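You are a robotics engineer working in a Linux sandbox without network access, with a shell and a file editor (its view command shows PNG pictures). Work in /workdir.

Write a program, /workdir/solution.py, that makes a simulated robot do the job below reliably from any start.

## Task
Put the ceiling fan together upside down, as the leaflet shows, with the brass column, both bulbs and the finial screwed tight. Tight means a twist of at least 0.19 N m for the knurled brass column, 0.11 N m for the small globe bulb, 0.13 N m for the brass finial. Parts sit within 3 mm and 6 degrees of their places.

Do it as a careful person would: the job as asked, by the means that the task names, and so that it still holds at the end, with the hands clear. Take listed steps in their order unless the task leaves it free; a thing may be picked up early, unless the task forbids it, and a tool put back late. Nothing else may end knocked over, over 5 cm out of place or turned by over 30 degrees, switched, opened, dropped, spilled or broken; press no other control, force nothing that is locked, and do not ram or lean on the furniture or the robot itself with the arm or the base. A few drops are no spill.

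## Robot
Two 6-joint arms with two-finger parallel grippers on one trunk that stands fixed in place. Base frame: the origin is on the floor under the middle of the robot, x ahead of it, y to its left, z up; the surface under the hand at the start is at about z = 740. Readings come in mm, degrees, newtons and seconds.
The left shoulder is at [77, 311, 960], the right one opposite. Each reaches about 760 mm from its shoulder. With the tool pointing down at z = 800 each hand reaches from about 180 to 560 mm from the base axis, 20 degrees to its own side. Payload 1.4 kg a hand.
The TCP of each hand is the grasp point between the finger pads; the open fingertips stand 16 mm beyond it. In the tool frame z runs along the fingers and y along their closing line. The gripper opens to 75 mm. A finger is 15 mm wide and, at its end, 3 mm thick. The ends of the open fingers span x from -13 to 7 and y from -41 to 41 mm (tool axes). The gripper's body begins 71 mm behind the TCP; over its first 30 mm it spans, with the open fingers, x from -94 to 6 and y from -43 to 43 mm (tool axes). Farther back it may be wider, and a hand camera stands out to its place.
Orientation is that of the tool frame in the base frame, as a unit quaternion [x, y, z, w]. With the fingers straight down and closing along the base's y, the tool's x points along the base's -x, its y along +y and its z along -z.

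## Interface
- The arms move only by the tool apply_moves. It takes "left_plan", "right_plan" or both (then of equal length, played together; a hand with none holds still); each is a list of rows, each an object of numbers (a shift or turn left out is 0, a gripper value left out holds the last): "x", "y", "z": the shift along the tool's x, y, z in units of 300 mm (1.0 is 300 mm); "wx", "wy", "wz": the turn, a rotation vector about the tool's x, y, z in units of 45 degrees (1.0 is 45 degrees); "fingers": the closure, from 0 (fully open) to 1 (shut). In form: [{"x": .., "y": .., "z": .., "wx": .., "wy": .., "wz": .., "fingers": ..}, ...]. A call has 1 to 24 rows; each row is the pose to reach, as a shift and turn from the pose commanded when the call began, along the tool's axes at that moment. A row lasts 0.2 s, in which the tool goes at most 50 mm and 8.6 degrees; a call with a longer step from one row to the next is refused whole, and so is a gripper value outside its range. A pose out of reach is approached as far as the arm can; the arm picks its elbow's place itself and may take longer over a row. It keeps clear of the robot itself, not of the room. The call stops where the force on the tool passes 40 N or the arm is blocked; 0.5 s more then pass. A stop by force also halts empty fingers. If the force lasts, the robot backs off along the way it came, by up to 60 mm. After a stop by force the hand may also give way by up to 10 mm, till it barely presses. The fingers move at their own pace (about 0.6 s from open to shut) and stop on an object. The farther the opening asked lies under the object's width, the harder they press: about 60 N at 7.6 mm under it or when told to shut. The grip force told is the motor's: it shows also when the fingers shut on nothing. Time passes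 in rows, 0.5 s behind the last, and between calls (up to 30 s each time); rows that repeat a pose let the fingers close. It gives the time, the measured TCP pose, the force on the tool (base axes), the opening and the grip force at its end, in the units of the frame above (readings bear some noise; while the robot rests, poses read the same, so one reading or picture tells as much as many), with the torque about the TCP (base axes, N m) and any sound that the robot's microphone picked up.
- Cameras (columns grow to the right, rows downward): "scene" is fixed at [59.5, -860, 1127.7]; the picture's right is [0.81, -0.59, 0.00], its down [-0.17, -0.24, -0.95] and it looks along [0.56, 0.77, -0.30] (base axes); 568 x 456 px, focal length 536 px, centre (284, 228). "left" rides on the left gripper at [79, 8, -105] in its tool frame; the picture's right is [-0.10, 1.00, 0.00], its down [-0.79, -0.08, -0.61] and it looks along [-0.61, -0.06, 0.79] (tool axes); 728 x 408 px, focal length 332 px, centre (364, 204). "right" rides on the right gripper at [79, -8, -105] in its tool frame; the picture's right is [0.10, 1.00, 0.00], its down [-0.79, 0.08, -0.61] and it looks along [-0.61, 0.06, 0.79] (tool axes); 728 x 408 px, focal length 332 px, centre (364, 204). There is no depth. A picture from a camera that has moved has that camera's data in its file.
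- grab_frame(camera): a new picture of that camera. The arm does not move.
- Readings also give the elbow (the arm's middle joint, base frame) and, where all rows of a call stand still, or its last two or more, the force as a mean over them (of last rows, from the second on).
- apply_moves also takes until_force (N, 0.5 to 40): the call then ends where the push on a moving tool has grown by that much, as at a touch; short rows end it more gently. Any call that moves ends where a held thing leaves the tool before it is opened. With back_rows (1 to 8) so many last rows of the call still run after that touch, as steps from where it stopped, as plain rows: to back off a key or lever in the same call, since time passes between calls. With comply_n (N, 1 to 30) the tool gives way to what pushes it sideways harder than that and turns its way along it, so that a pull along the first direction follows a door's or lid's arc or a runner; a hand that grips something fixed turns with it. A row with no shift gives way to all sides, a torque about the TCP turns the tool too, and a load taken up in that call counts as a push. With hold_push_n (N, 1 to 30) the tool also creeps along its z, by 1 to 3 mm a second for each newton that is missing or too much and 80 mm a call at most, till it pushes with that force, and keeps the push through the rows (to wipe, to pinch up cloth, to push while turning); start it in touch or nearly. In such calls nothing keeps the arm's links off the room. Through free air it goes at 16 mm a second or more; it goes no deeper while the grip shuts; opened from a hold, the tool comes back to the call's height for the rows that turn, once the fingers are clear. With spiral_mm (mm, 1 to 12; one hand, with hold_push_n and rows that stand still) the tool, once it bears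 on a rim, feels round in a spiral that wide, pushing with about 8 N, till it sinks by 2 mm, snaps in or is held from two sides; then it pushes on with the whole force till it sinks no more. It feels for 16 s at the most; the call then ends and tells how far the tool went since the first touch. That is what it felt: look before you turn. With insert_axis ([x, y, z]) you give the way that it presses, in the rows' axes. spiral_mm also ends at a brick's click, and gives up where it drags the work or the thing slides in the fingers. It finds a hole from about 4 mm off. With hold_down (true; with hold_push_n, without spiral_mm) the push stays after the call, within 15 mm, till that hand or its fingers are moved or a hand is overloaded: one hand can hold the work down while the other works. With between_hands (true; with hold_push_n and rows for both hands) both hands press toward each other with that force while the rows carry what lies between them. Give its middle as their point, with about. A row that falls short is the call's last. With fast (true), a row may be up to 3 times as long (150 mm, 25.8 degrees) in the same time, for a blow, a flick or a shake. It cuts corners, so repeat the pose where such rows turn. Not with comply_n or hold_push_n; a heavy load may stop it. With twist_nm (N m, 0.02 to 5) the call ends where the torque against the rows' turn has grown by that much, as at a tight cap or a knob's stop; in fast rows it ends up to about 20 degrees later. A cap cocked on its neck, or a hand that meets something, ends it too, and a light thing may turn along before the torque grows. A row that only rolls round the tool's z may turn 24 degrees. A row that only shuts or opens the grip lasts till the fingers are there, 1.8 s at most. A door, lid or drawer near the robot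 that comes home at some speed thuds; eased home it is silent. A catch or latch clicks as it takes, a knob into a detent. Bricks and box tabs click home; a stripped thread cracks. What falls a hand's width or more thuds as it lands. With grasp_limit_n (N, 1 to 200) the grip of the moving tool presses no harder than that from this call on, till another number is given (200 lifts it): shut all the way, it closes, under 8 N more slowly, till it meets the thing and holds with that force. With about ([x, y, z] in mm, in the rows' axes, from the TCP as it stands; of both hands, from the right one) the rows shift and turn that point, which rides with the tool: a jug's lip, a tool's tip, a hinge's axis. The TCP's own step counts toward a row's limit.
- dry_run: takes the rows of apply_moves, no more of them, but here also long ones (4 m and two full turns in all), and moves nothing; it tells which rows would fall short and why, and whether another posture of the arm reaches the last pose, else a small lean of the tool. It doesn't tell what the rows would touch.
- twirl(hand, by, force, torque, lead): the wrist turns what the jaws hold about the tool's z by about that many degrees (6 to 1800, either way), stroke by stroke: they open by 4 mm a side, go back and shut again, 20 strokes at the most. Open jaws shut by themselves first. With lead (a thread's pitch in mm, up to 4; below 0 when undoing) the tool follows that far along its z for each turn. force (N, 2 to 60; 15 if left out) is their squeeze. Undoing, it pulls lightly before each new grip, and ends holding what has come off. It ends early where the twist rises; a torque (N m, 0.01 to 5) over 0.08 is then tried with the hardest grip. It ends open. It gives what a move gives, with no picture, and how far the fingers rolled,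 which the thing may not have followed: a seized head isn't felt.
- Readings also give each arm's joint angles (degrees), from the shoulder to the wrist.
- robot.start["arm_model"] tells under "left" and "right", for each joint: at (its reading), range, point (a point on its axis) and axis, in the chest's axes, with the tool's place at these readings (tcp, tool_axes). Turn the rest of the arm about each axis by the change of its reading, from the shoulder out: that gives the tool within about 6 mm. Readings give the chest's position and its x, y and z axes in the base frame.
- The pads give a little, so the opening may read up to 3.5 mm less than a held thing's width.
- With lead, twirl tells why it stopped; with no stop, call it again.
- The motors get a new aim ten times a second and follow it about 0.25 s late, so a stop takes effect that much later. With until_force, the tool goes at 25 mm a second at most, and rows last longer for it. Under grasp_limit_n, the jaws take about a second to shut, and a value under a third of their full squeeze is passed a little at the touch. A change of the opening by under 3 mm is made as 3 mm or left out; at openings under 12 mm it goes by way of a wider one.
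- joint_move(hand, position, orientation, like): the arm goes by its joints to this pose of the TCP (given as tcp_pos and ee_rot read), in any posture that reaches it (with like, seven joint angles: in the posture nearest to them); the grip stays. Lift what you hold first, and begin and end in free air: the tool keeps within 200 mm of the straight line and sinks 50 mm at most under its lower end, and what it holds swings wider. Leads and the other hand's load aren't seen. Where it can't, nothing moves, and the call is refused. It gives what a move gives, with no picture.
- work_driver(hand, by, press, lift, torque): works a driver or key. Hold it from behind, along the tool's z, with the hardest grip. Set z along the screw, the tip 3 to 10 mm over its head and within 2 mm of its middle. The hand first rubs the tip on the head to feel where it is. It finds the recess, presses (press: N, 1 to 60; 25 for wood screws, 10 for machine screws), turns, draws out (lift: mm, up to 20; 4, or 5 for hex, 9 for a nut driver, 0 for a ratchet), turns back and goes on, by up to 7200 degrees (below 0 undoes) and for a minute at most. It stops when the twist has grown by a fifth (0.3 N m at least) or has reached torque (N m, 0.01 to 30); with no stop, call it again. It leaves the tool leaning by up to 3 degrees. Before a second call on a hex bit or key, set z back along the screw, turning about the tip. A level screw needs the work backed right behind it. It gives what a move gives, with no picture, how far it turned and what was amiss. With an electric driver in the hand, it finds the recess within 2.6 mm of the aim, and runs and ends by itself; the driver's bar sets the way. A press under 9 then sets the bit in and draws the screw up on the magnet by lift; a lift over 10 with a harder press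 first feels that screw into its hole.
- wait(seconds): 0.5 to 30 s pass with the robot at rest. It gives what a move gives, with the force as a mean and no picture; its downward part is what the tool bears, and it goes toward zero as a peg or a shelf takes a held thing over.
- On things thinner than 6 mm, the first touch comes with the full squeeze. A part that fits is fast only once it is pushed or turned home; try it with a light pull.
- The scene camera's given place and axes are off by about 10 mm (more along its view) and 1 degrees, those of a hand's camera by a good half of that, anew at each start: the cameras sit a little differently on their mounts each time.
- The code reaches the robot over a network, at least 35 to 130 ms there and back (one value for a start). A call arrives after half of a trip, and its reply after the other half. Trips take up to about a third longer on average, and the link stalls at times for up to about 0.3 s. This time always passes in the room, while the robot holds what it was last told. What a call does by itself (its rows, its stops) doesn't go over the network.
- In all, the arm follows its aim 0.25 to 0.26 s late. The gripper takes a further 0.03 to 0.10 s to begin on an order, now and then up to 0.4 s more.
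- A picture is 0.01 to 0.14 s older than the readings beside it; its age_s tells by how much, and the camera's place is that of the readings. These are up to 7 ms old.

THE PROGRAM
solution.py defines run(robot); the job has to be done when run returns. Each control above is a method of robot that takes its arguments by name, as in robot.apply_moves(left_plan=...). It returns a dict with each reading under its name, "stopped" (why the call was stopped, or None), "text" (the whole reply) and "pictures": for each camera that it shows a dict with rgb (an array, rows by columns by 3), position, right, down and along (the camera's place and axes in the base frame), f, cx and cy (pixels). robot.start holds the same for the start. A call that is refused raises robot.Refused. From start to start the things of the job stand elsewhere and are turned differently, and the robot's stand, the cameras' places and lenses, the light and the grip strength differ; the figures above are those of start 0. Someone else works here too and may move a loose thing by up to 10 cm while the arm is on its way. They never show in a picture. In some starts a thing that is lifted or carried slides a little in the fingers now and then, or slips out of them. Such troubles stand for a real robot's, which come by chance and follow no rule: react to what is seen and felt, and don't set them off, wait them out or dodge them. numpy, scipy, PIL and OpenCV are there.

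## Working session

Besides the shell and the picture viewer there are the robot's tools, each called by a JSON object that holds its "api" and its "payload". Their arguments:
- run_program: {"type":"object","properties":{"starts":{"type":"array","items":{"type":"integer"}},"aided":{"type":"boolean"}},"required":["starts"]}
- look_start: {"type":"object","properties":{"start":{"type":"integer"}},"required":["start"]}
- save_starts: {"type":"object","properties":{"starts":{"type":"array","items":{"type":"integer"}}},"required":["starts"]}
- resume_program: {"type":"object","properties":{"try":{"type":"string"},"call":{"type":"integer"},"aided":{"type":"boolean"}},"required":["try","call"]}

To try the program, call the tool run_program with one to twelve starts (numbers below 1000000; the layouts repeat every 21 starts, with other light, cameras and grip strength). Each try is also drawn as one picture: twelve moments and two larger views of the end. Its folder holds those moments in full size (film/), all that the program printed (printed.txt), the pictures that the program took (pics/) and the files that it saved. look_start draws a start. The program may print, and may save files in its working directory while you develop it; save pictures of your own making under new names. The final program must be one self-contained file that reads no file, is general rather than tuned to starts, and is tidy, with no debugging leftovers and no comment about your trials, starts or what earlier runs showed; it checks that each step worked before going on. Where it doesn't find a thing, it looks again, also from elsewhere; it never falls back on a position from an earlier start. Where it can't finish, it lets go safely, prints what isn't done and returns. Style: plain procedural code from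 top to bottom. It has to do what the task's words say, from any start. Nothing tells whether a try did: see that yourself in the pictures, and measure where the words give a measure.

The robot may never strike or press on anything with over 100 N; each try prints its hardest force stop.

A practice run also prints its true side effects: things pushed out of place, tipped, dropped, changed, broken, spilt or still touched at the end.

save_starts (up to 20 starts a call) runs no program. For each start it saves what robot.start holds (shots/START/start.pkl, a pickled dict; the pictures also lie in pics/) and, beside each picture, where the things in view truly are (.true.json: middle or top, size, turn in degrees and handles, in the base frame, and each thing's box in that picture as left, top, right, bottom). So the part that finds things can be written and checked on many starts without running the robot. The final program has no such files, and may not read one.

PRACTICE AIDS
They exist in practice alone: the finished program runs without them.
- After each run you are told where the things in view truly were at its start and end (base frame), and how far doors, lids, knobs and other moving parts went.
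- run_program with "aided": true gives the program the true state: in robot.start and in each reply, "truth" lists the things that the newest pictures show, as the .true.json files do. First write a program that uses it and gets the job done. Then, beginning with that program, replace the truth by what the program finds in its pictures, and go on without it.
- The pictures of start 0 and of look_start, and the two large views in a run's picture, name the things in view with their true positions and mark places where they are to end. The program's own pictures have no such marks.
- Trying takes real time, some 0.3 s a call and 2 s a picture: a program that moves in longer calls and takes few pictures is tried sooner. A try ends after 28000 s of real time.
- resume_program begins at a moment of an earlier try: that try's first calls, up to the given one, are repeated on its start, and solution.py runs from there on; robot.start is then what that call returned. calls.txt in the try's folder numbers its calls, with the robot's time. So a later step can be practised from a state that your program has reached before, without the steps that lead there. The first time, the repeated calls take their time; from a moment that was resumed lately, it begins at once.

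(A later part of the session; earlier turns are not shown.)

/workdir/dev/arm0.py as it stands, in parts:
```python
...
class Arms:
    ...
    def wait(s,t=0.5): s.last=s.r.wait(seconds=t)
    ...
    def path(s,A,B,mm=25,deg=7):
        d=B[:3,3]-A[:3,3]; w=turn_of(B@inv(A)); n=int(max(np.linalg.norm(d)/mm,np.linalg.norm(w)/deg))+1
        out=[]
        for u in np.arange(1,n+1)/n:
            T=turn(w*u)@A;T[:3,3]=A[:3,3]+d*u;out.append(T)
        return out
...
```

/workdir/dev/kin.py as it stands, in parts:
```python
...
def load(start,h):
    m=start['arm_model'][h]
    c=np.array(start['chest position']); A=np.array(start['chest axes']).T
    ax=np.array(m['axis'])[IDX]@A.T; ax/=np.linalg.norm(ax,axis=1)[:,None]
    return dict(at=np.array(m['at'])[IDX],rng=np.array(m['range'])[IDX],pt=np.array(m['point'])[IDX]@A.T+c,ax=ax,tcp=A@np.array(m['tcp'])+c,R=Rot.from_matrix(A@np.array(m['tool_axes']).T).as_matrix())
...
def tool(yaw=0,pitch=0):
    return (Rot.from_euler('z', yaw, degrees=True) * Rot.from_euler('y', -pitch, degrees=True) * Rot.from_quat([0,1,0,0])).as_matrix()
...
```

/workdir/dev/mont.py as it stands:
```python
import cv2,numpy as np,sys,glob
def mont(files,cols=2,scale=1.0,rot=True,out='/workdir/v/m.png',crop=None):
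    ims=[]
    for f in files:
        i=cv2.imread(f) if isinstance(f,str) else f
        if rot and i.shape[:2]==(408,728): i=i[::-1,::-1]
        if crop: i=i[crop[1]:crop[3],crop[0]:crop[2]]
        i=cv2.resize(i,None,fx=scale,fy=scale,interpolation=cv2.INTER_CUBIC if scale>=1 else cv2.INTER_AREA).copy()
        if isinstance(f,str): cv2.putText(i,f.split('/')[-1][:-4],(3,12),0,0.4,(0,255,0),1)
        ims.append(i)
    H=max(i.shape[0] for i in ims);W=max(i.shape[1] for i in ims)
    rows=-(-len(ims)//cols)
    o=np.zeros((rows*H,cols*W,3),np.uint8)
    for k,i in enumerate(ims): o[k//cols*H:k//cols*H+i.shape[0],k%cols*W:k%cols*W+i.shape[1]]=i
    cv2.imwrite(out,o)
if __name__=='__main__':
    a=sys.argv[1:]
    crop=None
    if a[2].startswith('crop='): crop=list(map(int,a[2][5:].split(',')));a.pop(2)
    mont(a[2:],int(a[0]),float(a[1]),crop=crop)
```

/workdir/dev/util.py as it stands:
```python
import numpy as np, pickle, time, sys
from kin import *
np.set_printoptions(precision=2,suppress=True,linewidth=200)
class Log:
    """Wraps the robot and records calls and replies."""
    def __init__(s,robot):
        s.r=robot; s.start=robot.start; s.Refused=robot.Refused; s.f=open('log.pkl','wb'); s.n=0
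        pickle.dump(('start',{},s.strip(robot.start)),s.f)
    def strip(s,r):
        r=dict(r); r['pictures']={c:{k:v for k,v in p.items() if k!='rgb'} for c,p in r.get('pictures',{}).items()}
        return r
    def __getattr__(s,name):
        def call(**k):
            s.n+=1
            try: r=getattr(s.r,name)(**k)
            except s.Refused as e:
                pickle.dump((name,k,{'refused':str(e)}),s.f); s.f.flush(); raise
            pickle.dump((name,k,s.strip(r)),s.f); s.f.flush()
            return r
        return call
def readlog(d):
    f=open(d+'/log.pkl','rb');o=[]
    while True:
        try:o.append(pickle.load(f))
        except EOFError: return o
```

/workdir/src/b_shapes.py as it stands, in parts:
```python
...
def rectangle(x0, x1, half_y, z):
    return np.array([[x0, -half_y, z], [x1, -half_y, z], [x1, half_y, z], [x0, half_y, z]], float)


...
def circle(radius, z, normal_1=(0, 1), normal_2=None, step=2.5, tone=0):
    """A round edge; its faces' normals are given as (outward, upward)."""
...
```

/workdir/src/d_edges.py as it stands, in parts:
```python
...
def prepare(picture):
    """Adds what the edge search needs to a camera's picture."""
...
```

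View /workdir/start0/pics/000_scene.png

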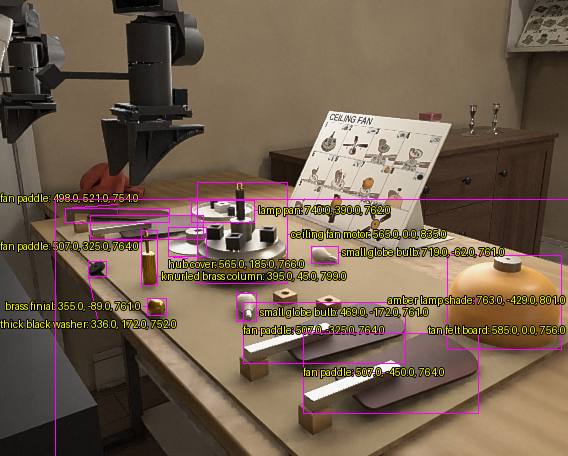

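```bash
cd /workdir && cat dev/t9.py; cat dev/ba.py | head -60; python -c "
import pickle,numpy as np
np.set_printoptions(precision=3,suppress=True,linewidth=200)
for k in range(0,40,4):
    s=pickle.load(open(f'shots/{k}/start.pkl','rb'));print(s['chest position'],s['chest axes'])
print(s['arm_model']['left'])
print(s.keys())
"
```

```text
from arm0 import *
from scipy.optimize import least_squares
def fk(c,b,q):
    return shift(b)@turn(Z*q[0])@shift(c[0],0,0)@turn(Y*q[1])@shift(0,0,c[1])@turn(Y*q[2])@shift(c[2],0,c[3])@turn(Y*q[3])@shift(0,0,c[4])@turn(X*(q[4]-90))@turn(Z*q[5])@shift(c[5],c[7],c[6])
for run in ('007_start9','009_start7'):
  log=readlog('/workdir/runs/'+run)
  for h in BASE:
    D=[(np.array(r[h+'_joint angles'])[kin.IDX],pose_of(r,h)) for n,k,r in log if h+'_tcp_pos' in r]
    def res(x): return np.concatenate([six_of(inv(fk(x[:8],x[8:],q))@T) for q,T in D])
    s=least_squares(res,[20,264,-60,245,74,44,166,0,60,BASE[h][1],960]);print(h,s.x,s.fun.reshape(-1,6).std(0),s.fun.reshape(-1,6).mean(0),log[0][2]['chest position'],log[0][2]['arm_model'][h]['point'][:2])
for k in range(0,40,3):
    T=shot_truth(k);s=pickle.load(open(f'../shots/{k}/start.pkl','rb'));print(k,T['ceiling fan motor'][0]['foot_top_z'],[(t['centre'],t['size']) for t in T.get('red t-shirt',[])],s['chest position'],s['left_tcp_pos'],s['right_tcp_pos'],s['pictures']['scene']['position'],s['pictures']['scene']['f'],s['pictures']['left']['f'],s['pictures']['right']['f'])
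from lib import *
import models0, scipy.linalg
def masks(pics):
    a=np.array([p['light'] for p in pics]); r=np.array([p['rgb'][...,0]/(p['rgb'][...,2]+3) for p in pics])
    m=(np.percentile(r,80,axis=0)<1.33)&(np.median(a,0)<150)
    m=cv2.morphologyEx(m.astype(np.uint8),cv2.MORPH_CLOSE,np.ones((9,9)))
    n,l,st,_=cv2.connectedComponentsWithStats(m); m=np.isin(l,[k for k in range(1,n) if st[k,4]>3000]).astype(np.uint8)
    return cv2.dilate(m,np.ones((11,11)))
def ba(pics,W,free,G,build,widths,gfree=None,camsig=(10,10,10,3,3,3)):
    """W: dict key->(shape name, pose); pics have 'C' (world->cam), 'keys'."""
    names=[k for k in G if gfree is None or k in gfree]; ng=len(names); fk=list(free)
    N=ng+6*len(fk)+6*len(pics)
    for width in widths:
        S=build(G); dS=[]
        for k in names:
            for e in (0.01,-0.01,0.001):
                H=dict(G);H[k]+=e; S2=build(H)
                if all(len(contour(S2[n],Z*999)[0])==len(contour(S[n],Z*999)[0]) for n in S): break
            dS.append((e,{n:S2[n] for n in S if np.abs(contour(S2[n],Z*999+X*999)[0][:,:3]-contour(S[n],Z*999+X*999)[0][:,:3]).max()>1e-9}))
        groups=[]
        for v,p in enumerate(pics):
            items=[(S[W[k][0]],p['C']@W[k][1],1) for k in p['keys']]
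            for i,k in enumerate(p['keys']):
                L=visible_lines(p,items,i)
                if len(L['points'])==0: continue
                if 'mask' in p:
                    ok=p['mask'][L['pixels'][:,1].astype(int),L['pixels'][:,0].astype(int)]==0
                    L={a:b[ok] for a,b in L.items()}
                if len(L['points'])<3: continue
                T=items[i][1]; cols=[];J=[]
                f=lambda T,P:((project(p,apply(T,P))-L['pixels'])*L['normals']).sum(1)
                for g,(e,d) in enumerate(dS):
                    if W[k][0] in d: cols.append(g);J.append(f(T,contour(d[W[k][0]],inv(T)[:3,3])[0][L['index'],:3])/e)
                for a in range(6):
                    dn=nudge(np.eye(6)[a]*0.01)
                    cols.append(ng+6*len(fk)+6*v+a);J.append(f(dn@T,L['points'])*100)
                    if k in free: cols.append(ng+6*fk.index(k)+a);J.append(f(T@dn,L['points'])*100)
                groups.append((v,k,np.array(cols),np.array(J).T,L['weights'],*edge_candidates(p,L,int(2.5*width+1.5))))
        sig=np.r_[np.full(ng,3.0),np.concatenate([free[k] for k in fk]) if fk else [],np.tile(camsig,len(pics))]
        step=np.zeros(N)
        for it in range(5):
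            A=np.diag(sig**-2.);b=np.zeros(N);sc={}
            for v,k,cols,J,w,off,lk in groups:
                sh=lk*np.exp(-0.5*((off-(J@step[cols])[:,None])/width)**2);tot=sh.sum(1);aim=(sh*off).sum(1)/(tot+1e-9)
                tr=w*tot/(tot+0.2)/(1+width**2)
                A[np.ix_(cols,cols)]+=J.T@(J*tr[:,None]);b[cols]+=J.T@(aim*tr)
                s=sc.setdefault(v,[0,0]);s[0]+=w.sum();s[1]+=(w*np.minimum(tot,1)).sum()
            step=np.linalg.solve(A,b)
        for g,k in enumerate(names):G[k]+=step[g]
        for j,k in enumerate(fk):W[k]=(W[k][0],W[k][1]@nudge(step[ng+6*j:][:6]))
        for v,p in enumerate(pics):
            p['C']=nudge(step[ng+6*len(fk)+6*v:][:6])@p['C'];p['score']=sc.get(v,[0,0])
        print('width',width,'match',sum(s[1] for s in sc.values())/sum(s[0] for s in sc.values()),flush=True)
    return dict(zip(names,np.sqrt(np.diag(np.linalg.inv(A)))[:ng]))
[0.1, -0.0, 960.0] [[1.0, -0.0004, 0.0], [0.0004, 1.0, 0.0], [0.0, 0.0, 1.0]]
[0.0, 0.0, 960.1] [[1.0, 0.0, 0.0], [0.0, 1.0, 0.0], [0.0, 0.0, 1.0]]
[0.1, -0.0, 959.9] [[1.0, -0.0004, 0.0], [0.0004, 1.0, 0.0], [0.0, 0.0, 1.0]]
[-0.0, 0.1, 959.8] [[1.0, -0.0004, 0.0], [0.0004, 1.0, 0.0], [0.0, 0.0, 1.0]]
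[0.2, 0.0, 960.1] [[1.0, -0.0004, 0.0], [0.0004, 1.0, 0.0], [0.0, 0.0, 1.0]]
[0.0, 0.0, 960.3] [[1.0, -0.0004, 0.0], [0.0004, 1.0, 0.0], [0.0, 0.0, 1.0]]
[0.1, -0.1, 960.0] [[1.0, -0.0004, 0.0], [0.0004, 1.0, 0.0], [0.0, 0.0, 1.0]]
[0.0, -0.0, 960.0] [[1.0, -0.0004, 0.0], [0.0004, 1.0, 0.0], [0.0, 0.0, 1.0]]
[0.2, -0.0, 960.1] [[1.0, -0.0004, 0.0], [0.0004, 1.0, 0.0], [0.0, 0.0, 1.0]]
[0.0, 0.0, 960.0] [[1.0, -0.0004, 0.0], [0.0004, 1.0, 0.0], [0.0, 0.0, 1.0]]
{'at': [27.34, 9.48, 0.0, 90.77, 79.16, 89.2, 26.91], 'range': [[-148.0, 173.0], [-88.0, 118.0], [0.0, 0.0], [2.0, 175.0], [-88.0, 88.0], [2.0, 178.0], [-118.0, 118.0]], 'point': [[60.0, 300.0, -40.9], [77.8, 290.8, 0.0], [77.8, 290.8, 0.0], [116.4, 270.8, 260.4], [340.0, 155.2, 275.8], [375.8, 136.7, 202.3], [340.8, 154.2, 166.5]], 'axis': [[0.0, 0.0, -1.0], [0.4593, 0.8883, 0.0], [0.0, 0.0, 0.0], [0.4593, 0.8883, 0.0], [0.4593, 0.8883, 0.0], [0.8882, -0.4593, 0.0103], [-0.0028, 0.0172, 0.9999]], 'slides': [False, False, False, False, False, False, False], 'tcp': [297.2, 152.3, 35.4], 'tool_axes': [[-1.0, 0.0076, -0.0029], [0.0077, 0.9998, -0.0171], [0.0028, -0.0172, -0.9999]]}
dict_keys(['stopped', 'text', 't', 'left_tcp_pos', 'left_ee_rot', 'left_contact_force', 'left_torque', 'left_opening', 'left_grasp_force', 'left_joint angles', 'left_elbow', 'right_tcp_pos', 'right_ee_rot', 'right_contact_force', 'right_torque', 'right_opening', 'right_grasp_force', 'right_joint angles', 'right_elbow', 'chest position', 'chest axes', 'pictures', 'arm_model'])
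```

```bash
cd /workdir && python -c "
import pickle,numpy as np
d=pickle.load(open('dev/ba2.pkl','rb'))
print(type(d),len(d))
for e in d:
    if isinstance(e,dict) and 'plate_r' in e: print({k:round(float(v),2) for k,v in e.items()})
    else: print(type(e),len(e))
V,SEG,MO=pickle.load(open('dev/fing3.pkl','rb'));print(V.round(1).tolist(),SEG)
"; ls runs/*/pics | wc -l; ls runs/006_start1/pics/*.png runs/007_start7/pics/*.png | wc -l
```

```text
<class 'tuple'> 4
{'plate_r': 70.13, 'plate_z': 61.93, 'band_r': 86.18, 'band0': 28.98, 'band1': 36.7, 'base_r': 66.45, 'collar_r': 19.97, 'collar_z': 100.61, 'sock_in': 38.28, 'sock_out': 65.7, 'sock_w': 12.69, 'sock_z': 85.45, 'mouth_l': 9.16, 'mouth_w': 7.84, 'hole_l': 8.0, 'hole_w': 6.0, 'sp_w': 5.87, 'sp_z': 157.61, 'sp_top': 160.0, 'stud_r': 4.43, 'cov_r': 67.91, 'cov_e': 2.78, 'cov_r1': 28.43, 'cov_z1': 10.82, 'cov_hr': 27.0, 'cov_hole': 9.54, 'pan_r': 83.36, 'pan_ri': 81.0, 'pan_rz': 11.18, 'pan_r0': 83.21, 'pan_f': 3.05, 'hub_w': 16.15, 'hub_z': 25.92, 'hub_hole': 6.06, 'ls_x': 47.09, 'ls_r': 10.22, 'ls_z': 24.92, 'ls_ri': 7.44, 'col_r': 12.05, 'col_z': 55.96, 'rod_r': 2.74, 'wash_hole': 4.13, 'knob_r': 18.85, 'knob_z': 89.94, 'knob_hole': 3.15, 'sh0': 77.77, 'sh1': 77.9, 'sh2': 77.27, 'sh3': 70.77, 'sh4': 57.19, 'sh5': 31.12, 'st_x': -200.33, 'st_l': 13.93, 'st_w': 12.47, 'st_z': 24.39, 'b1x': -40.1, 'b1y': -169.98, 'b2x': -0.09, 'b2y': -235.0, 'b_w': 14.76, 'b_z': 15.77, 'b_r': 6.63, 'bar0': -9.62, 'bar1': 126.64, 'bar_w': 8.72, 'bar_z': 12.34, 'bl0': 52.59, 'bl1': 257.13, 'blw0': 34.45, 'blw1': 44.55, 'blr0': 10.67, 'blr1': 34.58, 'blt': 3.8, 'blp': 11.63, 'blz': -0.85, 'stud_z': 171.94, 'col_top': 100.92, 'cov_top': 33.83, 'sh_top': 104.06, 'wash_r': 16.96, 'wash_z': 8.8, 'fin_r': 11.78, 'globe_r': 16.02, 'hub_l':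 15.89, 'fin_z1': 14.79, 'fin_z2': 22.6, 'fin_r2': 4.52, 'fin_hole': 4.15, 'cap_r': 5.28, 'cap_z': 11.0, 'globe_z': 38.64, 'neck_r': 6.86, 'neck_z': 18.25}
<class 'dict'> 16
<class 'dict'> 10
<class 'list'> 77
[[4.8, 2.0, 15.9], [4.8, 6.9, -11.1], [5.0, 21.8, -47.1], [3.4, 23.8, -51.0], [2.7, 24.2, -65.0], [2.9, 24.2, -69.4], [-46.1, 1.0, -28.1], [-8.4, -1.0, 13.7], [5.0, -0.4, 16.9], [4.1, 2.4, 16.2], [5.7, -31.6, -63.3], [5.5, -9.5, -63.2], [5.0, -35.5, -74.0], [5.0, -35.5, -65.5], [-62.0, -25.8, -61.4], [5.4, -25.5, -61.4], [5.6, -25.4, -53.5], [5.3, -8.0, -11.2], [5.0, -3.5, 15.4], [4.3, -1.2, 17.5], [-8.2, -0.6, 14.8], [-56.0, -3.3, -39.2], [-1.7, -17.9, -69.8], [-1.7, 1.9, -69.8]] [(0, 1, 1), (1, 2, 1), (2, 3, 1), (3, 4, 1), (4, 5, 1), (6, 7, 1), (7, 8, 1), (8, 9, 1), (10, 11, 1), (14, 15, -1), (15, 16, -1), (16, 17, -1), (17, 18, -1), (18, 19, -1), (19, 20, -1), (20, 21, -1), (22, 23, 0)]
367
42
```

```bash
cd /workdir && ls runs/009_start7/pics/*.png | xargs -n1 basename | tr '\n' ' '; echo; ls runs/007_start9/pics/*.png | xargs -n1 basename | tr '\n' ' '; python dev/mont.py 3 0.7 $(ls runs/007_start9/pics/*.png | grep -v scene | sed -n '3,14p')
```

```text
000_left.png 000_right.png 000_scene.png 005_left.png 009_left.png 012_left.png 016_left.png 019_left.png 033_right.png 037_right.png 040_right.png 043_right.png 047_right.png 061_left.png 064_left.png 068_left.png 071_left.png 075_left.png 078_left.png 086_right.png 089_right.png 091_right.png 100_right.png 103_left.png 106_left.png 110_left.png 116_right.png 121_right.png 129_left.png 131_left.png 134_left.png 142_left.png 145_right.png 149_right.png 165_left.png 167_left.png 170_left.png 178_left.png 181_right.png 184_right.png 200_left.png 202_left.png 205_left.png 212_left.png 216_right.png 219_right.png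 235_right.png 237_right.png 240_right.png 247_right.png 250_left.png 
000_left.png 000_right.png 000_scene.png 006_right.png 009_right.png 013_right.png 016_right.png 021_left.png 024_left.png 028_left.png 032_right.png 036_right.png 039_right.png 043_right.png 047_right.png 050_right.png 053_right.png 057_right.png 061_right.png 064_right.png 069_right.png 072_right.png 076_right.png 079_right.png 083_right.png 086_right.png 090_right.png 093_right.png 097_right.png 100_right.png 104_right.png 107_right.png 112_left.png 116_left.png 120_left.png 124_left.png 129_left.png 132_left.png 135_left.png 139_left.png 
```

View /workdir/v/m.png

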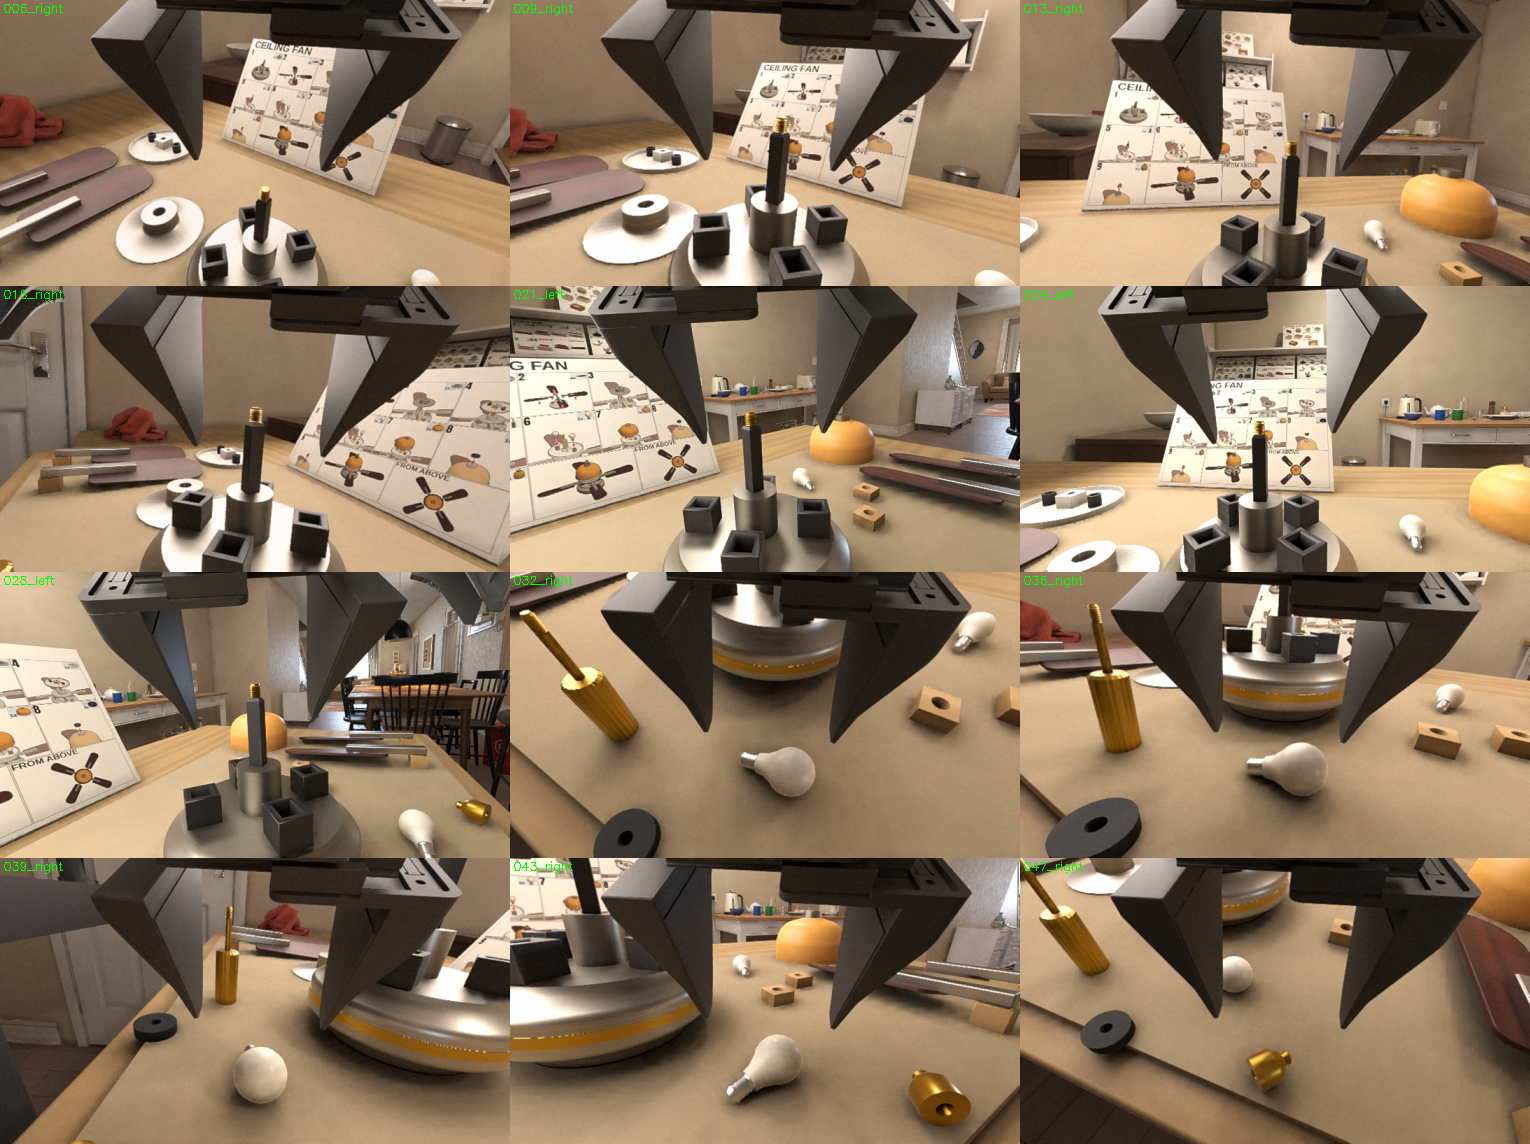

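```bash
cd /workdir && mkdir -p old && cp -r src old/src0 && cat > src/a_geom.py <<'EOF'
from functools import lru_cache
from types import SimpleNamespace

import cv2
import numpy as np
from scipy.spatial import ConvexHull
from scipy.spatial.transform import Rotation

X, Y, Z = np.eye(3)
job = SimpleNamespace()     # all that is known of the robot and the parts


class Failed(Exception):
    """A step that did not work."""


# ---------------------------------------------------------------- geometry
# Poses are 4 x 4 matrices, or stacks of them; lengths are in mm and angles in degrees.

def length(v):
    return np.linalg.norm(v, axis=-1)


def unit(v):
    v = np.asarray(v, float)
    return v / np.maximum(length(v), 1e-9)[..., None]


def shift(x, y=None, z=None):
    vector = np.asarray(x if y is None else (x, y, z), float)
    pose = np.tile(np.eye(4), vector.shape[:-1] + (1, 1))
    pose[..., :3, 3] = vector
    return pose


def turn(vector, about=None):
    """The rotation by a rotation vector, about the origin or a given point."""
    vector = np.asarray(vector, float)
    pose = shift(0 * vector)
    pose[..., :3, :3] = Rotation.from_rotvec(np.radians(vector)).as_matrix()
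    return pose if about is None else shift(about) @ pose @ shift(-np.asarray(about))


def spin(axis, angles, about=None):
    return turn(np.multiply.outer(angles, axis), about)


def turn_of(pose):
    return np.degrees(Rotation.from_matrix(pose[..., :3, :3]).as_rotvec())


def nudge(six, about=(0, 0, 0)):
    """A turn about a point and a shift, as one pose."""
    return shift(six[..., :3]) @ turn(six[..., 3:], about)


def six_of(pose):
    return np.concatenate([pose[..., :3, 3], turn_of(pose)], -1)


def inv(pose):
    return np.linalg.inv(pose)


def rotate(pose, vectors):
    return np.asarray(vectors, float) @ pose[..., :3, :3].swapaxes(-1, -2)


def apply(pose, points):
    turned = rotate(pose, points)
    return turned + (pose[..., :3, 3] if np.ndim(points) == 1 else pose[..., None, :3, 3])


def heading(v):
    return np.degrees(np.arctan2(v[..., 1], v[..., 0]))


def toward(angle):
    angle = np.radians(angle)
    return np.stack([np.cos(angle), np.sin(angle), 0 * angle], -1)


def wrap(angle, period=360.0):
    return (angle + period / 2) % period - period / 2


def angle_between(a, b):
    return np.degrees(np.arccos(np.clip((unit(a) * unit(b)).sum(-1), -1, 1)))


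def tool_pose(point, yaw, pitch):
    """Fingers down at pitch 0, and level toward yaw at pitch 90."""
    return shift(point) @ spin(Z, yaw) @ spin(Y, 180 - np.asarray(pitch))
EOF
cat > src/e_kin.py <<'EOF'


# ---------------------------------------------------------------- the arms' joints
# Both arms are alike. Each link has an offset and an axis; the fifth angle counts from straight ahead.

HANDS = ("left", "right")
SHOULDERS = dict(left=np.array([60.0, 300, 960]), right=np.array([60.0, -300, 960]))
LINKS = [(0 * X, Z), (20 * X, Y), (264 * Z, Y), (245 * Z - 60 * X, Y), (74.2 * Z, X), (0 * X, Z)]
TOOL = np.array([44, 0, 166.1])
LOWEST, HIGHEST = np.array([-120, -88, 22, -88, -88, -118]), np.array([120, 118, 175, 88, 88, 118])


def link_poses(hand, angles):
    """The poses of the six links and the tool."""
    poses = [shift(SHOULDERS[hand])]
    for k, (offset, axis) in enumerate(LINKS):
        poses.append(poses[-1] @ shift(offset) @ spin(axis, angles[..., k]))
    return np.stack(poses[1:] + [poses[-1] @ shift(TOOL)], -3)


def joint_angles(hand, tool):
    """The angles that give this pose of the tool; out of reach, the elbow comes out straight."""
    wrist = apply(tool, -TOOL) - SHOULDERS[hand]
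    swing = heading(wrist)
    axes = spin(Z, -swing) @ tool
    lean = np.arctan2(axes[..., 0, 2], axes[..., 2, 2])
    out = length(wrist[..., :2]) - 20 - 74.2 * np.sin(lean)
    up = wrist[..., 2] - 74.2 * np.cos(lean)
    upper, fore = 264, np.hypot(60, 245)
    elbow = np.arccos(np.clip((out ** 2 + up ** 2 - upper ** 2 - fore ** 2) / (2 * upper * fore), -1, 1))
    shoulder = np.arctan2(out, up) - np.arctan2(fore * np.sin(elbow), upper + fore * np.cos(elbow))
    elbow = elbow + np.arctan2(60, 245)
    angles = [np.radians(swing), shoulder, elbow, lean - shoulder - elbow,
              -np.arcsin(np.clip(axes[..., 1, 2], -1, 1)), np.arctan2(axes[..., 1, 0], axes[..., 1, 1])]
    return wrap(np.degrees(np.stack(angles, -1)))


def joint_axes(poses):
    return np.stack([rotate(poses[..., k, :, :], axis) for k, (_, axis) in enumerate(LINKS)], -2)


def joint_torques(poses, point, force, moment=0 * Z):
    """What a force (N) at a point and a moment (N m) come to at each joint."""
    levers = (np.asarray(point)[..., None, :] - poses[..., :6, :3, 3]) / 1000
    return (joint_axes(poses) * (np.cross(levers, force) + moment)).sum(-1)
EOF
cat > dev/lib.py <<'EOF'
import glob,json,pickle,sys,os,time
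for _f in sorted(glob.glob('/workdir/src/*.py')): exec(compile(open(_f).read(),_f,'exec'))
np.set_printoptions(precision=2,suppress=True,linewidth=200)
from mont import mont
from util import Log
def rawpic(path):
    j=json.load(open(path[:-4]+'.json')); j['rgb']=cv2.imread(path)[...,::-1]; return j
def loadpic(path):
    j=rawpic(path); p=prepare(j); p['path']=path; p['raw']=j['rgb']; return p
def readlog(d):
    f=open(d+'/log.pkl','rb');o=[]
    while True:
        try:o.append(pickle.load(f))
        except Exception: return o
def shot_truth(k):
    T={}
    for c in ('scene','left','right'):
        for t in json.load(open(f'/workdir/shots/{k}/pics/000_{c}.true.json'))['things']:
            if all(u['centre']!=t['centre'] for u in T.setdefault(t['name'],[])): T[t['name']].append(t)
    return T
EOF
sed -n '/^def plot/,$p' <(git show 2>/dev/null; true) >/dev/null; cat >> dev/lib.py <<'EOF'
def plot(panels,cols=3,W=420,H=300,out='/workdir/v/m.png'):
    """panels: list of (title,[(x,y,bgr,line)])"""
    ims=[]
    for title,series in panels:
        im=np.full((H,W,3),255,np.uint8);xs=np.concatenate([s[0] for s in series]);ys=np.concatenate([s[1] for s in series])
        lo=np.array([xs.min(),ys.min()]);hi=np.array([xs.max(),ys.max()]);sp=(hi-lo)+1e-9;lo=lo-.05*sp;sp=sp*1.1
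        f=lambda x,y:(int((x-lo[0])/sp[0]*(W-1)),int(H-1-(y-lo[1])/sp[1]*(H-1)))
        for a in (0,1):
            st=10**np.floor(np.log10(sp[a]/3));st*=1 if sp[a]/st<9 else 2 if sp[a]/st<18 else 5
            for v in np.arange(np.ceil(lo[a]/st),(lo[a]+sp[a])/st)*st:
                p=f(v,v);c=(150,)*3 if abs(v)<1e-9 else (225,)*3
                cv2.line(im,(p[0],0) if a==0 else (0,p[1]),(p[0],H) if a==0 else (W,p[1]),c);cv2.putText(im,'%g'%round(v,6),(p[0]+2,H-3) if a==0 else (2,p[1]-2),0,.35,(0,0,0))
        for x,y,c,line in series:
            P=[f(a,b) for a,b in zip(x,y)]
            for p in P: cv2.circle(im,p,2,c,-1)
            if line: cv2.polylines(im,[np.array(P)],False,c)
        cv2.putText(im,title,(40,14),0,.5,(0,0,0));cv2.rectangle(im,(0,0),(W-1,H-1),(0,0,0));ims.append(im)
    mont(ims,cols,1,out=out)
COL=[(0,0,255),(255,0,0),(0,160,0),(0,0,0),(200,0,200),(0,160,200)]
def pose_of(r,h):
    T=shift(np.array(r[h+'_tcp_pos']));T[:3,:3]=Rotation.from_quat(r[h+'_ee_rot']).as_matrix();return T
EOF
cat > dev/u1.py <<'EOF'
from lib import *
log=readlog('/workdir/runs/009_start7')
for h in HANDS:
    D=[(np.array(r[h+'_joint angles'])[[0,1,3,4,5,6]],pose_of(r,h)) for n,k,r in log if h+'_tcp_pos' in r]
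    Q=np.array([d[0] for d in D]);T=np.array([d[1] for d in D]);q=joint_angles(h,T)
    Q[:,4]-=90
    if h=='left': Q*=[-1,1,1,1,-1,-1]
    print((q-Q).mean(0).round(3),(q-Q).std(0).round(3),np.abs(link_poses(h,q)[:,6]-T).max())
EOF
cd dev && python u1.py
```

```text
[-0.01  0.01 -0.01 -0.01  0.   -0.01] [0.04 0.17 0.33 0.2  0.07 0.05] 0.24623955533297703
[ 0.01  0.   -0.01 -0.    0.01  0.02] [0.04 0.06 0.08 0.09 0.06 0.06] 4.547473508864641e-13
```

```bash
cd /workdir && cat > solution.py <<'EOF'
import sys
sys.path.insert(0,'/workdir/dev')
from lib import *
def run(robot):
    R=Log(robot); S=dict(last=robot.start); out=[]
    P=dict(left=tool_pose([520,150,1000],-20,50),right=tool_pose([430,-230,900],60,0))
    cmd={}
    for h in HANDS:
        S['last']=R.joint_move(hand=h,position=list(map(float,P[h][:3,3])),orientation=list(map(float,Rotation.from_matrix(P[h][:3,:3]).as_quat())));cmd[h]=P[h]
    S['last']=R.wait(seconds=1)
    def Q(): return np.array([joint_angles(h,pose_of(S['last'],h)) for h in HANDS])
    def play(aims,tag,goal=None):
        aims=np.array(aims);k={}
        for i,h in enumerate(HANDS):
            T=link_poses(h,aims[:,i])[:,6];d=six_of(inv(cmd[h])@T)/[300,300,300,45,45,45];cmd[h]=T[-1]
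            k[h+'_plan']=[dict(zip(('x','y','z','wx','wy','wz'),map(float,r))) for r in d]
        q=Q();S['last']=R.apply_moves(**k,fast=True) if 'fast' in tag else R.apply_moves(**k)
        out.append((tag,q,aims[-1],Q(),goal,S['last']['t']));pickle.dump(out,open('id.pkl','wb'))
    q0=np.array([joint_angles(h,P[h]) for h in HANDS])
    mode=int(os.getcwd().split('start')[-1])%3
    D=np.array([.5,1.05,1.05,1.1,.8,.6]);rng=np.random.default_rng(1)
    if mode==0:
        for a in np.r_[np.arange(0,2.2,.1),np.arange(2.2,-2.2,-.2)[:13],np.arange(-.4,-2.2,-.1),np.arange(-2.2,.3,.2),np.arange(.4,2,.1)]: play([q0+a*np.array([1,1,-1,1,1,1])],'ramp')
        for k in range(4):
            S['last']=R.wait(seconds=1);out.append(('wait',None,out[-1][2],Q(),None,S['last']['t']))
        for s in (-1,1,-1,1):
            play([q0+s*np.array([1,1,-1,1,1,1])*a for a in (0,1.3,2.6,4)],'step')
            for k in range(3):
                S['last']=R.wait(seconds=.5);out.append(('wait',None,out[-1][2],Q(),None,S['last']['t']))
        pickle.dump(out,open('id.pkl','wb'))
    if mode==1:
        for k in range(80):
            q=Q();g=q+rng.normal(size=(2,6))*(.2 if k%2 else .7)-.1*(q-q0);s=np.sign(g-q)
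            play([g+s*D]*3+[g],'ff',g)
    if mode==2:
        for k in range(36):
            q=Q();g=q+rng.normal(size=(2,6))*.5-.1*(q-q0);n=(8,12,16)[k%3]
            play([g+(-1)**(i//2 if n==16 else i)*D*a for i,a in enumerate(np.linspace(2.2 if n<16 else 1.6,.9,n))]+[g],'fast%d'%n,g)
EOF
```

```text
(no output)
```

{"api": "run_program", "payload": {"starts": [0,1,2,3,4]}}

```text
start 0: the program ran to its end; ended at 93 s after 105 calls; force stops 0; side effects: none; picture: runs/010_start0/film.png
truly, at the start (base frame, mm): ceiling fan motor middle [565.0, 0.0, 835.0], turned -90.0 degrees; fan paddle middle [498.0, 521.0, 754.0], turned -35.0 degrees; fan paddle middle [507.0, 325.0, 764.0], turned 0.0 degrees; fan paddle middle [507.0, -325.0, 764.0], turned 0.0 degrees; fan paddle middle [507.0, -450.0, 764.0], turned 0.0 degrees; hub cover middle [565.0, 185.0, 766.0], turned -90.0 degrees; lamp pan middle [740.0, 390.0, 762.0], turned -90.0 degrees; amber lamp shade middle [763.0, -429.0, 801.0], turned -96.0 degrees; thick black washer middle [336.0, 172.0, 752.0], turned 125.0 degrees; knurled brass column middle [395.0, 45.0, 799.0], turned -90.0 degrees; small globe bulb middle [469.0, -172.0, 761.0], turned -84.0 degrees; small globe bulb middle [719.0, -62.0, 761.0], turned -24.0 degrees; brass finial middle [355.0, -89.0, 761.0], turned -170.0 degrees; tan felt board middle [585.0, 0.0, 756.0], turned -90.0 degrees
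truly, at the end (base frame, mm): ceiling fan motor middle [565.0, 0.0, 835.0], turned -90.0 degrees; fan paddle middle [498.0, 521.0, 754.0], turned -35.0 degrees; fan paddle middle [507.0, 325.0, 764.0], turned 0.0 degrees; fan paddle middle [507.0, -325.0, 764.0], turned 0.0 degrees; fan paddle middle [507.0, -450.0, 764.0], turned 0.0 degrees; hub cover middle [565.0, 185.0, 766.0], turned -90.0 degrees; lamp pan middle [740.0, 390.0, 762.0], turned -90.0 degrees; amber lamp shade middle [763.0, -429.0, 801.0], turned -96.0 degrees; thick black washer middle [336.0, 172.0, 752.0], turned 125.0 degrees; knurled brass column middle [395.0, 45.0, 799.0], turned -90.0 degrees; small globe bulb middle [469.0, -172.0, 761.0], turned -84.0 degrees; small globe bulb middle [719.0, -62.0, 761.0], turned -24.0 degrees; brass finial middle [355.0, -89.0, 761.0], turned -170.0 degrees; tan felt board middle [585.0, 0.0, 756.0], turned -90.0 degrees

start 1: the program ran to its end; ended at 122 s after 83 calls; force stops 0; side effects: none; picture: runs/010_start1/film.png
truly, at the start (base frame, mm): ceiling fan motor middle [563.0, -44.0, 835.0], turned -90.0 degrees; fan paddle middle [507.0, 406.0, 764.0], turned 0.0 degrees; fan paddle middle [506.0, 281.0, 764.0], turned 0.0 degrees; fan paddle middle [504.0, -369.0, 764.0], turned 0.0 degrees; fan paddle middle [503.0, -494.0, 764.0], turned 0.0 degrees; hub cover middle [564.0, 141.0, 766.0], turned -90.0 degrees; lamp pan middle [740.0, 345.0, 762.0], turned -90.0 degrees; amber lamp shade middle [737.0, -435.0, 801.0], turned -90.0 degrees; thick black washer middle [419.0, -101.0, 753.0], turned -64.0 degrees; knurled brass column middle [393.0, 2.0, 799.0], turned -90.0 degrees; small globe bulb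 middle [433.0, -263.0, 761.0], turned 77.0 degrees; small globe bulb middle [659.0, -174.0, 761.0], turned 89.0 degrees; brass finial middle [431.0, -178.0, 761.0], turned 91.0 degrees; tan felt board middle [583.0, -44.0, 756.0], turned -90.0 degrees
truly, at the end (base frame, mm): ceiling fan motor middle [563.0, -44.0, 835.0], turned -90.0 degrees; fan paddle middle [507.0, 406.0, 764.0], turned 0.0 degrees; fan paddle middle [506.0, 281.0, 764.0], turned 0.0 degrees; fan paddle middle [504.0, -369.0, 764.0], turned 0.0 degrees; fan paddle middle [503.0, -494.0, 764.0], turned 0.0 degrees; hub cover middle [564.0, 141.0, 766.0], turned -90.0 degrees; lamp pan middle [740.0, 345.0, 762.0], turned -90.0 degrees; amber lamp shade middle [737.0, -435.0, 801.0], turned -90.0 degrees; thick black washer middle [419.0, -101.0, 753.0], turned -64.0 degrees; knurled brass column middle [393.0, 2.0, 799.0], turned -90.0 degrees; small globe bulb middle [433.0, -263.0, 761.0], turned 77.0 degrees; small globe bulb middle [659.0, -174.0, 761.0], turned 89.0 degrees; brass finial middle [431.0, -178.0, 761.0], turned 91.0 degrees; tan felt board middle [583.0, -44.0, 756.0], turned -90.0 degrees

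start 2: the program ran to its end; ended at 120 s after 39 calls; force stops 0; side effects: none; picture: runs/010_start2/film.png
truly, at the start (base frame, mm): ceiling fan motor middle [565.0, -50.0, 835.0], turned -90.0 degrees; fan paddle middle [507.0, 400.0, 764.0], turned 0.0 degrees; fan paddle middle [507.0, 275.0, 764.0], turned 0.0 degrees; fan paddle middle [507.0, -375.0, 764.0], turned 0.0 degrees; fan paddle middle [507.0, -500.0, 764.0], turned 0.0 degrees; hub cover middle [565.0, 135.0, 766.0], turned -90.0 degrees; lamp pan middle [743.0, 397.0, 762.0], turned 91.0 degrees; amber lamp shade middle [779.0, -489.0, 801.0], turned -101.0 degrees; thick black washer middle [345.0, -117.0, 753.0], turned -81.0 degrees; knurled brass column middle [395.0, -5.0, 799.0], turned -90.0 degrees; small globe bulb middle [481.0, -172.0, 761.0], turned 9.0 degrees; small globe bulb middle [729.0, -37.0, 761.0], turned 50.0 degrees; brass finial middle [539.0, -167.0, 761.0], turned 86.0 degrees; tan felt board middle [585.0, -50.0, 756.0], turned -90.0 degrees
truly, at the end (base frame, mm): ceiling fan motor middle [565.0, -50.0, 835.0], turned -90.0 degrees; fan paddle middle [507.0, 400.0, 764.0], turned 0.0 degrees; fan paddle middle [507.0, 275.0, 764.0], turned 0.0 degrees; fan paddle middle [507.0, -375.0, 764.0], turned 0.0 degrees; fan paddle middle [507.0, -500.0, 764.0], turned 0.0 degrees; hub cover middle [565.0, 135.0, 766.0], turned -90.0 degrees; lamp pan middle [743.0, 397.0, 762.0], turned 91.0 degrees; amber lamp shade middle [779.0, -489.0, 801.0], turned -101.0 degrees; thick black washer middle [345.0, -117.0, 753.0], turned -81.0 degrees; knurled brass column middle [395.0, -5.0, 799.0], turned -90.0 degrees; small globe bulb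 middle [481.0, -172.0, 761.0], turned 9.0 degrees; small globe bulb middle [729.0, -37.0, 761.0], turned 50.0 degrees; brass finial middle [539.0, -167.0, 761.0], turned 86.0 degrees; tan felt board middle [585.0, -50.0, 756.0], turned -90.0 degrees

start 3: the program ran to its end; ended at 95 s after 105 calls; force stops 0; side effects: none; picture: runs/010_start3/film.png
truly, at the start (base frame, mm): ceiling fan motor middle [543.0, -52.0, 835.0], turned 18.0 degrees; fan paddle middle [504.0, 404.0, 764.0], turned 1.0 degrees; fan paddle middle [506.0, 279.0, 764.0], turned 1.0 degrees; fan paddle middle [516.0, -370.0, 764.0], turned 1.0 degrees; fan paddle middle [518.0, -495.0, 764.0], turned 1.0 degrees; hub cover middle [566.0, 140.0, 766.0], turned -89.0 degrees; lamp pan middle [738.0, 348.0, 762.0], turned -89.0 degrees; amber lamp shade middle [750.0, -432.0, 801.0], turned -89.0 degrees; thick black washer middle [361.0, -54.0, 753.0], turned -76.0 degrees; knurled brass column middle [398.0, -2.0, 799.0], turned -89.0 degrees; small globe bulb middle [434.0, -298.0, 761.0], turned -174.0 degrees; small globe bulb middle [642.0, -210.0, 761.0], turned 103.0 degrees; brass finial middle [521.0, -272.0, 761.0], turned -167.0 degrees
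truly, at the end (base frame, mm): ceiling fan motor middle [543.0, -52.0, 835.0], turned 18.0 degrees; fan paddle middle [504.0, 404.0, 764.0], turned 1.0 degrees; fan paddle middle [506.0, 279.0, 764.0], turned 1.0 degrees; fan paddle middle [516.0, -370.0, 764.0], turned 1.0 degrees; fan paddle middle [518.0, -495.0, 764.0], turned 1.0 degrees; hub cover middle [566.0, 140.0, 766.0], turned -89.0 degrees; lamp pan middle [738.0, 348.0, 762.0], turned -89.0 degrees; amber lamp shade middle [750.0, -432.0, 801.0], turned -89.0 degrees; thick black washer middle [361.0, -54.0, 753.0], turned -76.0 degrees; knurled brass column middle [398.0, -2.0, 799.0], turned -89.0 degrees; small globe bulb middle [434.0, -298.0, 761.0], turned -174.0 degrees; small globe bulb middle [642.0, -210.0, 761.0], turned 103.0 degrees; brass finial middle [521.0, -272.0, 761.0], turned -167.0 degrees; tan felt board middle [589.0, -44.0, 756.0], turned -89.0 degrees

start 4: the program ran to its end; ended at 121 s after 83 calls; force stops 0; side effects: none; picture: runs/010_start4/film.png
truly, at the start (base frame, mm): ceiling fan motor middle [565.0, -50.0, 835.0], turned -90.0 degrees; fan paddle middle [533.0, 498.0, 753.0], turned -7.0 degrees; fan paddle middle [507.0, 275.0, 764.0], turned 0.0 degrees; fan paddle middle [507.0, -375.0, 764.0], turned 0.0 degrees; fan paddle middle [507.0, -500.0, 764.0], turned 0.0 degrees; hub cover middle [565.0, 135.0, 766.0], turned -90.0 degrees; lamp pan middle [740.0, 340.0, 762.0], turned -90.0 degrees; amber lamp shade middle [743.0, -467.0, 801.0], turned -99.0 degrees; thick black washer middle [429.0, 64.0, 753.0], turned -18.0 degrees; knurled brass column middle [395.0, -5.0, 799.0], turned -90.0 degrees; small globe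 bulb middle [441.0, -207.0, 761.0], turned 126.0 degrees; small globe bulb middle [787.0, -271.0, 761.0], turned 21.0 degrees; brass finial middle [358.0, -269.0, 761.0], turned -129.0 degrees
truly, at the end (base frame, mm): ceiling fan motor middle [565.0, -50.0, 835.0], turned -90.0 degrees; fan paddle middle [533.0, 498.0, 753.0], turned -7.0 degrees; fan paddle middle [507.0, 275.0, 764.0], turned 0.0 degrees; fan paddle middle [507.0, -375.0, 764.0], turned 0.0 degrees; fan paddle middle [507.0, -500.0, 764.0], turned 0.0 degrees; hub cover middle [565.0, 135.0, 766.0], turned -90.0 degrees; lamp pan middle [740.0, 340.0, 762.0], turned -90.0 degrees; amber lamp shade middle [743.0, -467.0, 801.0], turned -99.0 degrees; thick black washer middle [429.0, 64.0, 753.0], turned -18.0 degrees; knurled brass column middle [395.0, -5.0, 799.0], turned -90.0 degrees; small globe bulb middle [441.0, -207.0, 761.0], turned 126.0 degrees; small globe bulb middle [787.0, -271.0, 761.0], turned 21.0 degrees; brass finial middle [358.0, -269.0, 761.0], turned -129.0 degrees; tan felt board middle [585.0, -50.0, 756.0], turned -90.0 degrees
```

```bash
cd /workdir/dev && cat > u2.py <<'EOF'
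from lib import *
L=lambda k:pickle.load(open(f'../runs/010_start{k}/id.pkl','rb'))
pan=[('J%d'%(j+1),[]) for j in range(6)]
for k,c0 in ((0,0),(3,2)):
    o=L(k);r=[d for d in o if d[0]=='ramp'];A=np.array([d[2] for d in r]);Q=np.array([d[3] for d in r])
    for i in range(2):
        for j in range(6): pan[j][1].append((A[:,i,j]-A[0,i,j],A[:,i,j]-Q[:,i,j],COL[c0+i],True))
    if k==0:
      for d in o:
        if d[0]!='ramp': print(d[0],d[5],(d[2]-d[3]).ravel())
plot(pan,W=500,H=380)
for k in (1,4,2):
    o=L(k)
    for tag in sorted(set(d[0] for d in o)):
        r=[d for d in o if d[0]==tag];E=np.array([(d[3]-d[4])*np.sign(d[4]-d[1]) for d in r]).reshape(-1,12);E2=np.array([(d[3]-d[4]) for d in r]).reshape(-1,12)
        print(k,tag,'along',E.mean(0),'\n   std',E.std(0),'\n   bias',E2.mean(0))
EOF
python u2.py
```

```text
wait 69.8 [ 0.67  0.88 -0.81  0.88  0.71  0.67  0.38  1.14 -0.6   0.37  0.61  0.88]
wait 71.6 [ 0.64  0.93 -0.88  1.01  0.7   0.65  0.37  1.11 -0.55  0.35  0.61  0.87]
wait 73.1 [ 0.62  0.89 -0.81  0.98  0.68  0.64  0.37  1.11 -0.55  0.35  0.61  0.87]
wait 74.7 [ 0.63  0.89 -0.81  0.98  0.69  0.65  0.35  1.1  -0.54  0.35  0.61  0.86]
step 76.2 [-0.39 -1.49  1.18 -1.05 -1.02 -0.82 -0.25 -1.45  0.84 -0.86 -0.65 -1.09]
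wait 77.3 [-0.36 -1.48  1.12 -0.91 -0.77 -0.66 -0.22 -1.5   0.92 -0.79 -0.61 -0.81]
wait 78.3 [-0.36 -1.53  1.25 -1.1  -0.85 -0.75 -0.22 -1.48  0.9  -0.78 -0.61 -0.91]
wait 79.4 [-0.35 -1.51  1.21 -1.08 -0.84 -0.74 -0.21 -1.48  0.9  -0.78 -0.61 -0.89]
step 80.8 [ 0.73  1.05 -1.13  1.26  1.41  1.18  0.34  1.48 -1.48  1.09  0.97  1.09]
wait 81.8 [ 0.68  0.98 -0.98  0.83  0.91  0.71  0.33  1.47 -1.44  0.91  0.59  0.71]
wait 82.9 [ 0.66  1.01 -1.07  0.98  0.9   0.7   0.32  1.44 -1.38  0.87  0.59  0.7 ]
wait 83.9 [ 0.65  1.02 -1.05  0.96  0.89  0.69  0.31  1.41 -1.33  0.85  0.59  0.69]
step 85.3 [-0.39 -1.77  1.58 -1.68 -1.29 -0.89 -0.37 -1.54  0.81 -1.02 -1.23 -1.19]
wait 86.4 [-0.33 -1.75  1.54 -1.57 -0.82 -0.56 -0.33 -1.45  0.69 -0.68 -0.75 -0.75]
wait 87.4 [-0.32 -1.73  1.52 -1.57 -0.81 -0.56 -0.31 -1.45  0.69 -0.68 -0.75 -0.74]
wait 88.5 [-0.3  -1.72  1.48 -1.54 -0.8  -0.54 -0.3  -1.42  0.65 -0.67 -0.75 -0.73]
step 89.8 [ 0.53  1.05 -1.25  1.38  1.16  1.09  0.4   1.4  -1.35  1.03  1.08  1.06]
wait 90.9 [ 0.51  1.   -1.18  1.12  0.74  0.75  0.35  1.4  -1.34  0.87  0.59  0.83]
wait 92.0 [ 0.51  1.07 -1.29  1.27  0.79  0.85  0.39  1.38 -1.27  0.8   0.71  0.72]
wait 93.0 [ 0.5   1.05 -1.23  1.22  0.73  0.74  0.39  1.38 -1.25  0.78  0.71  0.72]
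1 ff along [-0.04 -0.19 -0.04 -0.04  0.07 -0.16 -0.04 -0.24  0.05  0.2  -0.1  -0.09] 
   std [0.09 0.22 0.31 0.22 0.15 0.13 0.11 0.24 0.31 0.19 0.11 0.14] 
   bias [-0.01  0.05  0.18  0.05  0.01  0.04 -0.04  0.15  0.12  0.03 -0.03 -0.03]
4 ff along [ 0.01 -0.15 -0.03  0.05  0.07 -0.13 -0.06 -0.26  0.21  0.17 -0.07 -0.07] 
   std [0.11 0.17 0.38 0.23 0.17 0.13 0.1  0.27 0.31 0.2  0.12 0.13] 
   bias [ 0.    0.04  0.25 -0.04  0.    0.05 -0.03  0.15  0.04  0.02 -0.02 -0.04]
2 fast12 along [-0.04 -0.3  -0.36 -0.12 -0.09 -0.05 -0.06 -0.14 -0.04  0.03 -0.22 -0.13] 
   std [0.19 0.27 0.48 0.52 0.13 0.14 0.15 0.24 0.39 0.21 0.12 0.19] 
   bias [-0.08  0.1   0.13  0.23 -0.02 -0.01 -0.02  0.19  0.1   0.09  0.08 -0.03]
2 fast16 along [-0.01  0.02  0.1   0.06 -0.05  0.06  0.02  0.01 -0.12 -0.06 -0.01 -0.05] 
   std [0.2  0.31 0.4  0.13 0.17 0.11 0.07 0.27 0.43 0.28 0.06 0.1 ] 
   bias [-0.08  0.17  0.22 -0.02 -0.14 -0.05 -0.03  0.22  0.06 -0.09 -0.04  0.06]
2 fast8 along [-0.02 -0.03  0.07  0.04 -0.07 -0.14 -0.13 -0.29  0.01 -0.13 -0.22 -0.11] 
   std [0.22 0.4  0.59 0.33 0.12 0.13 0.15 0.22 0.44 0.26 0.11 0.2 ] 
   bias [-0.08  0.11  0.37  0.11  0.03 -0.07  0.    0.18  0.19  0.09  0.12 -0.05]
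```

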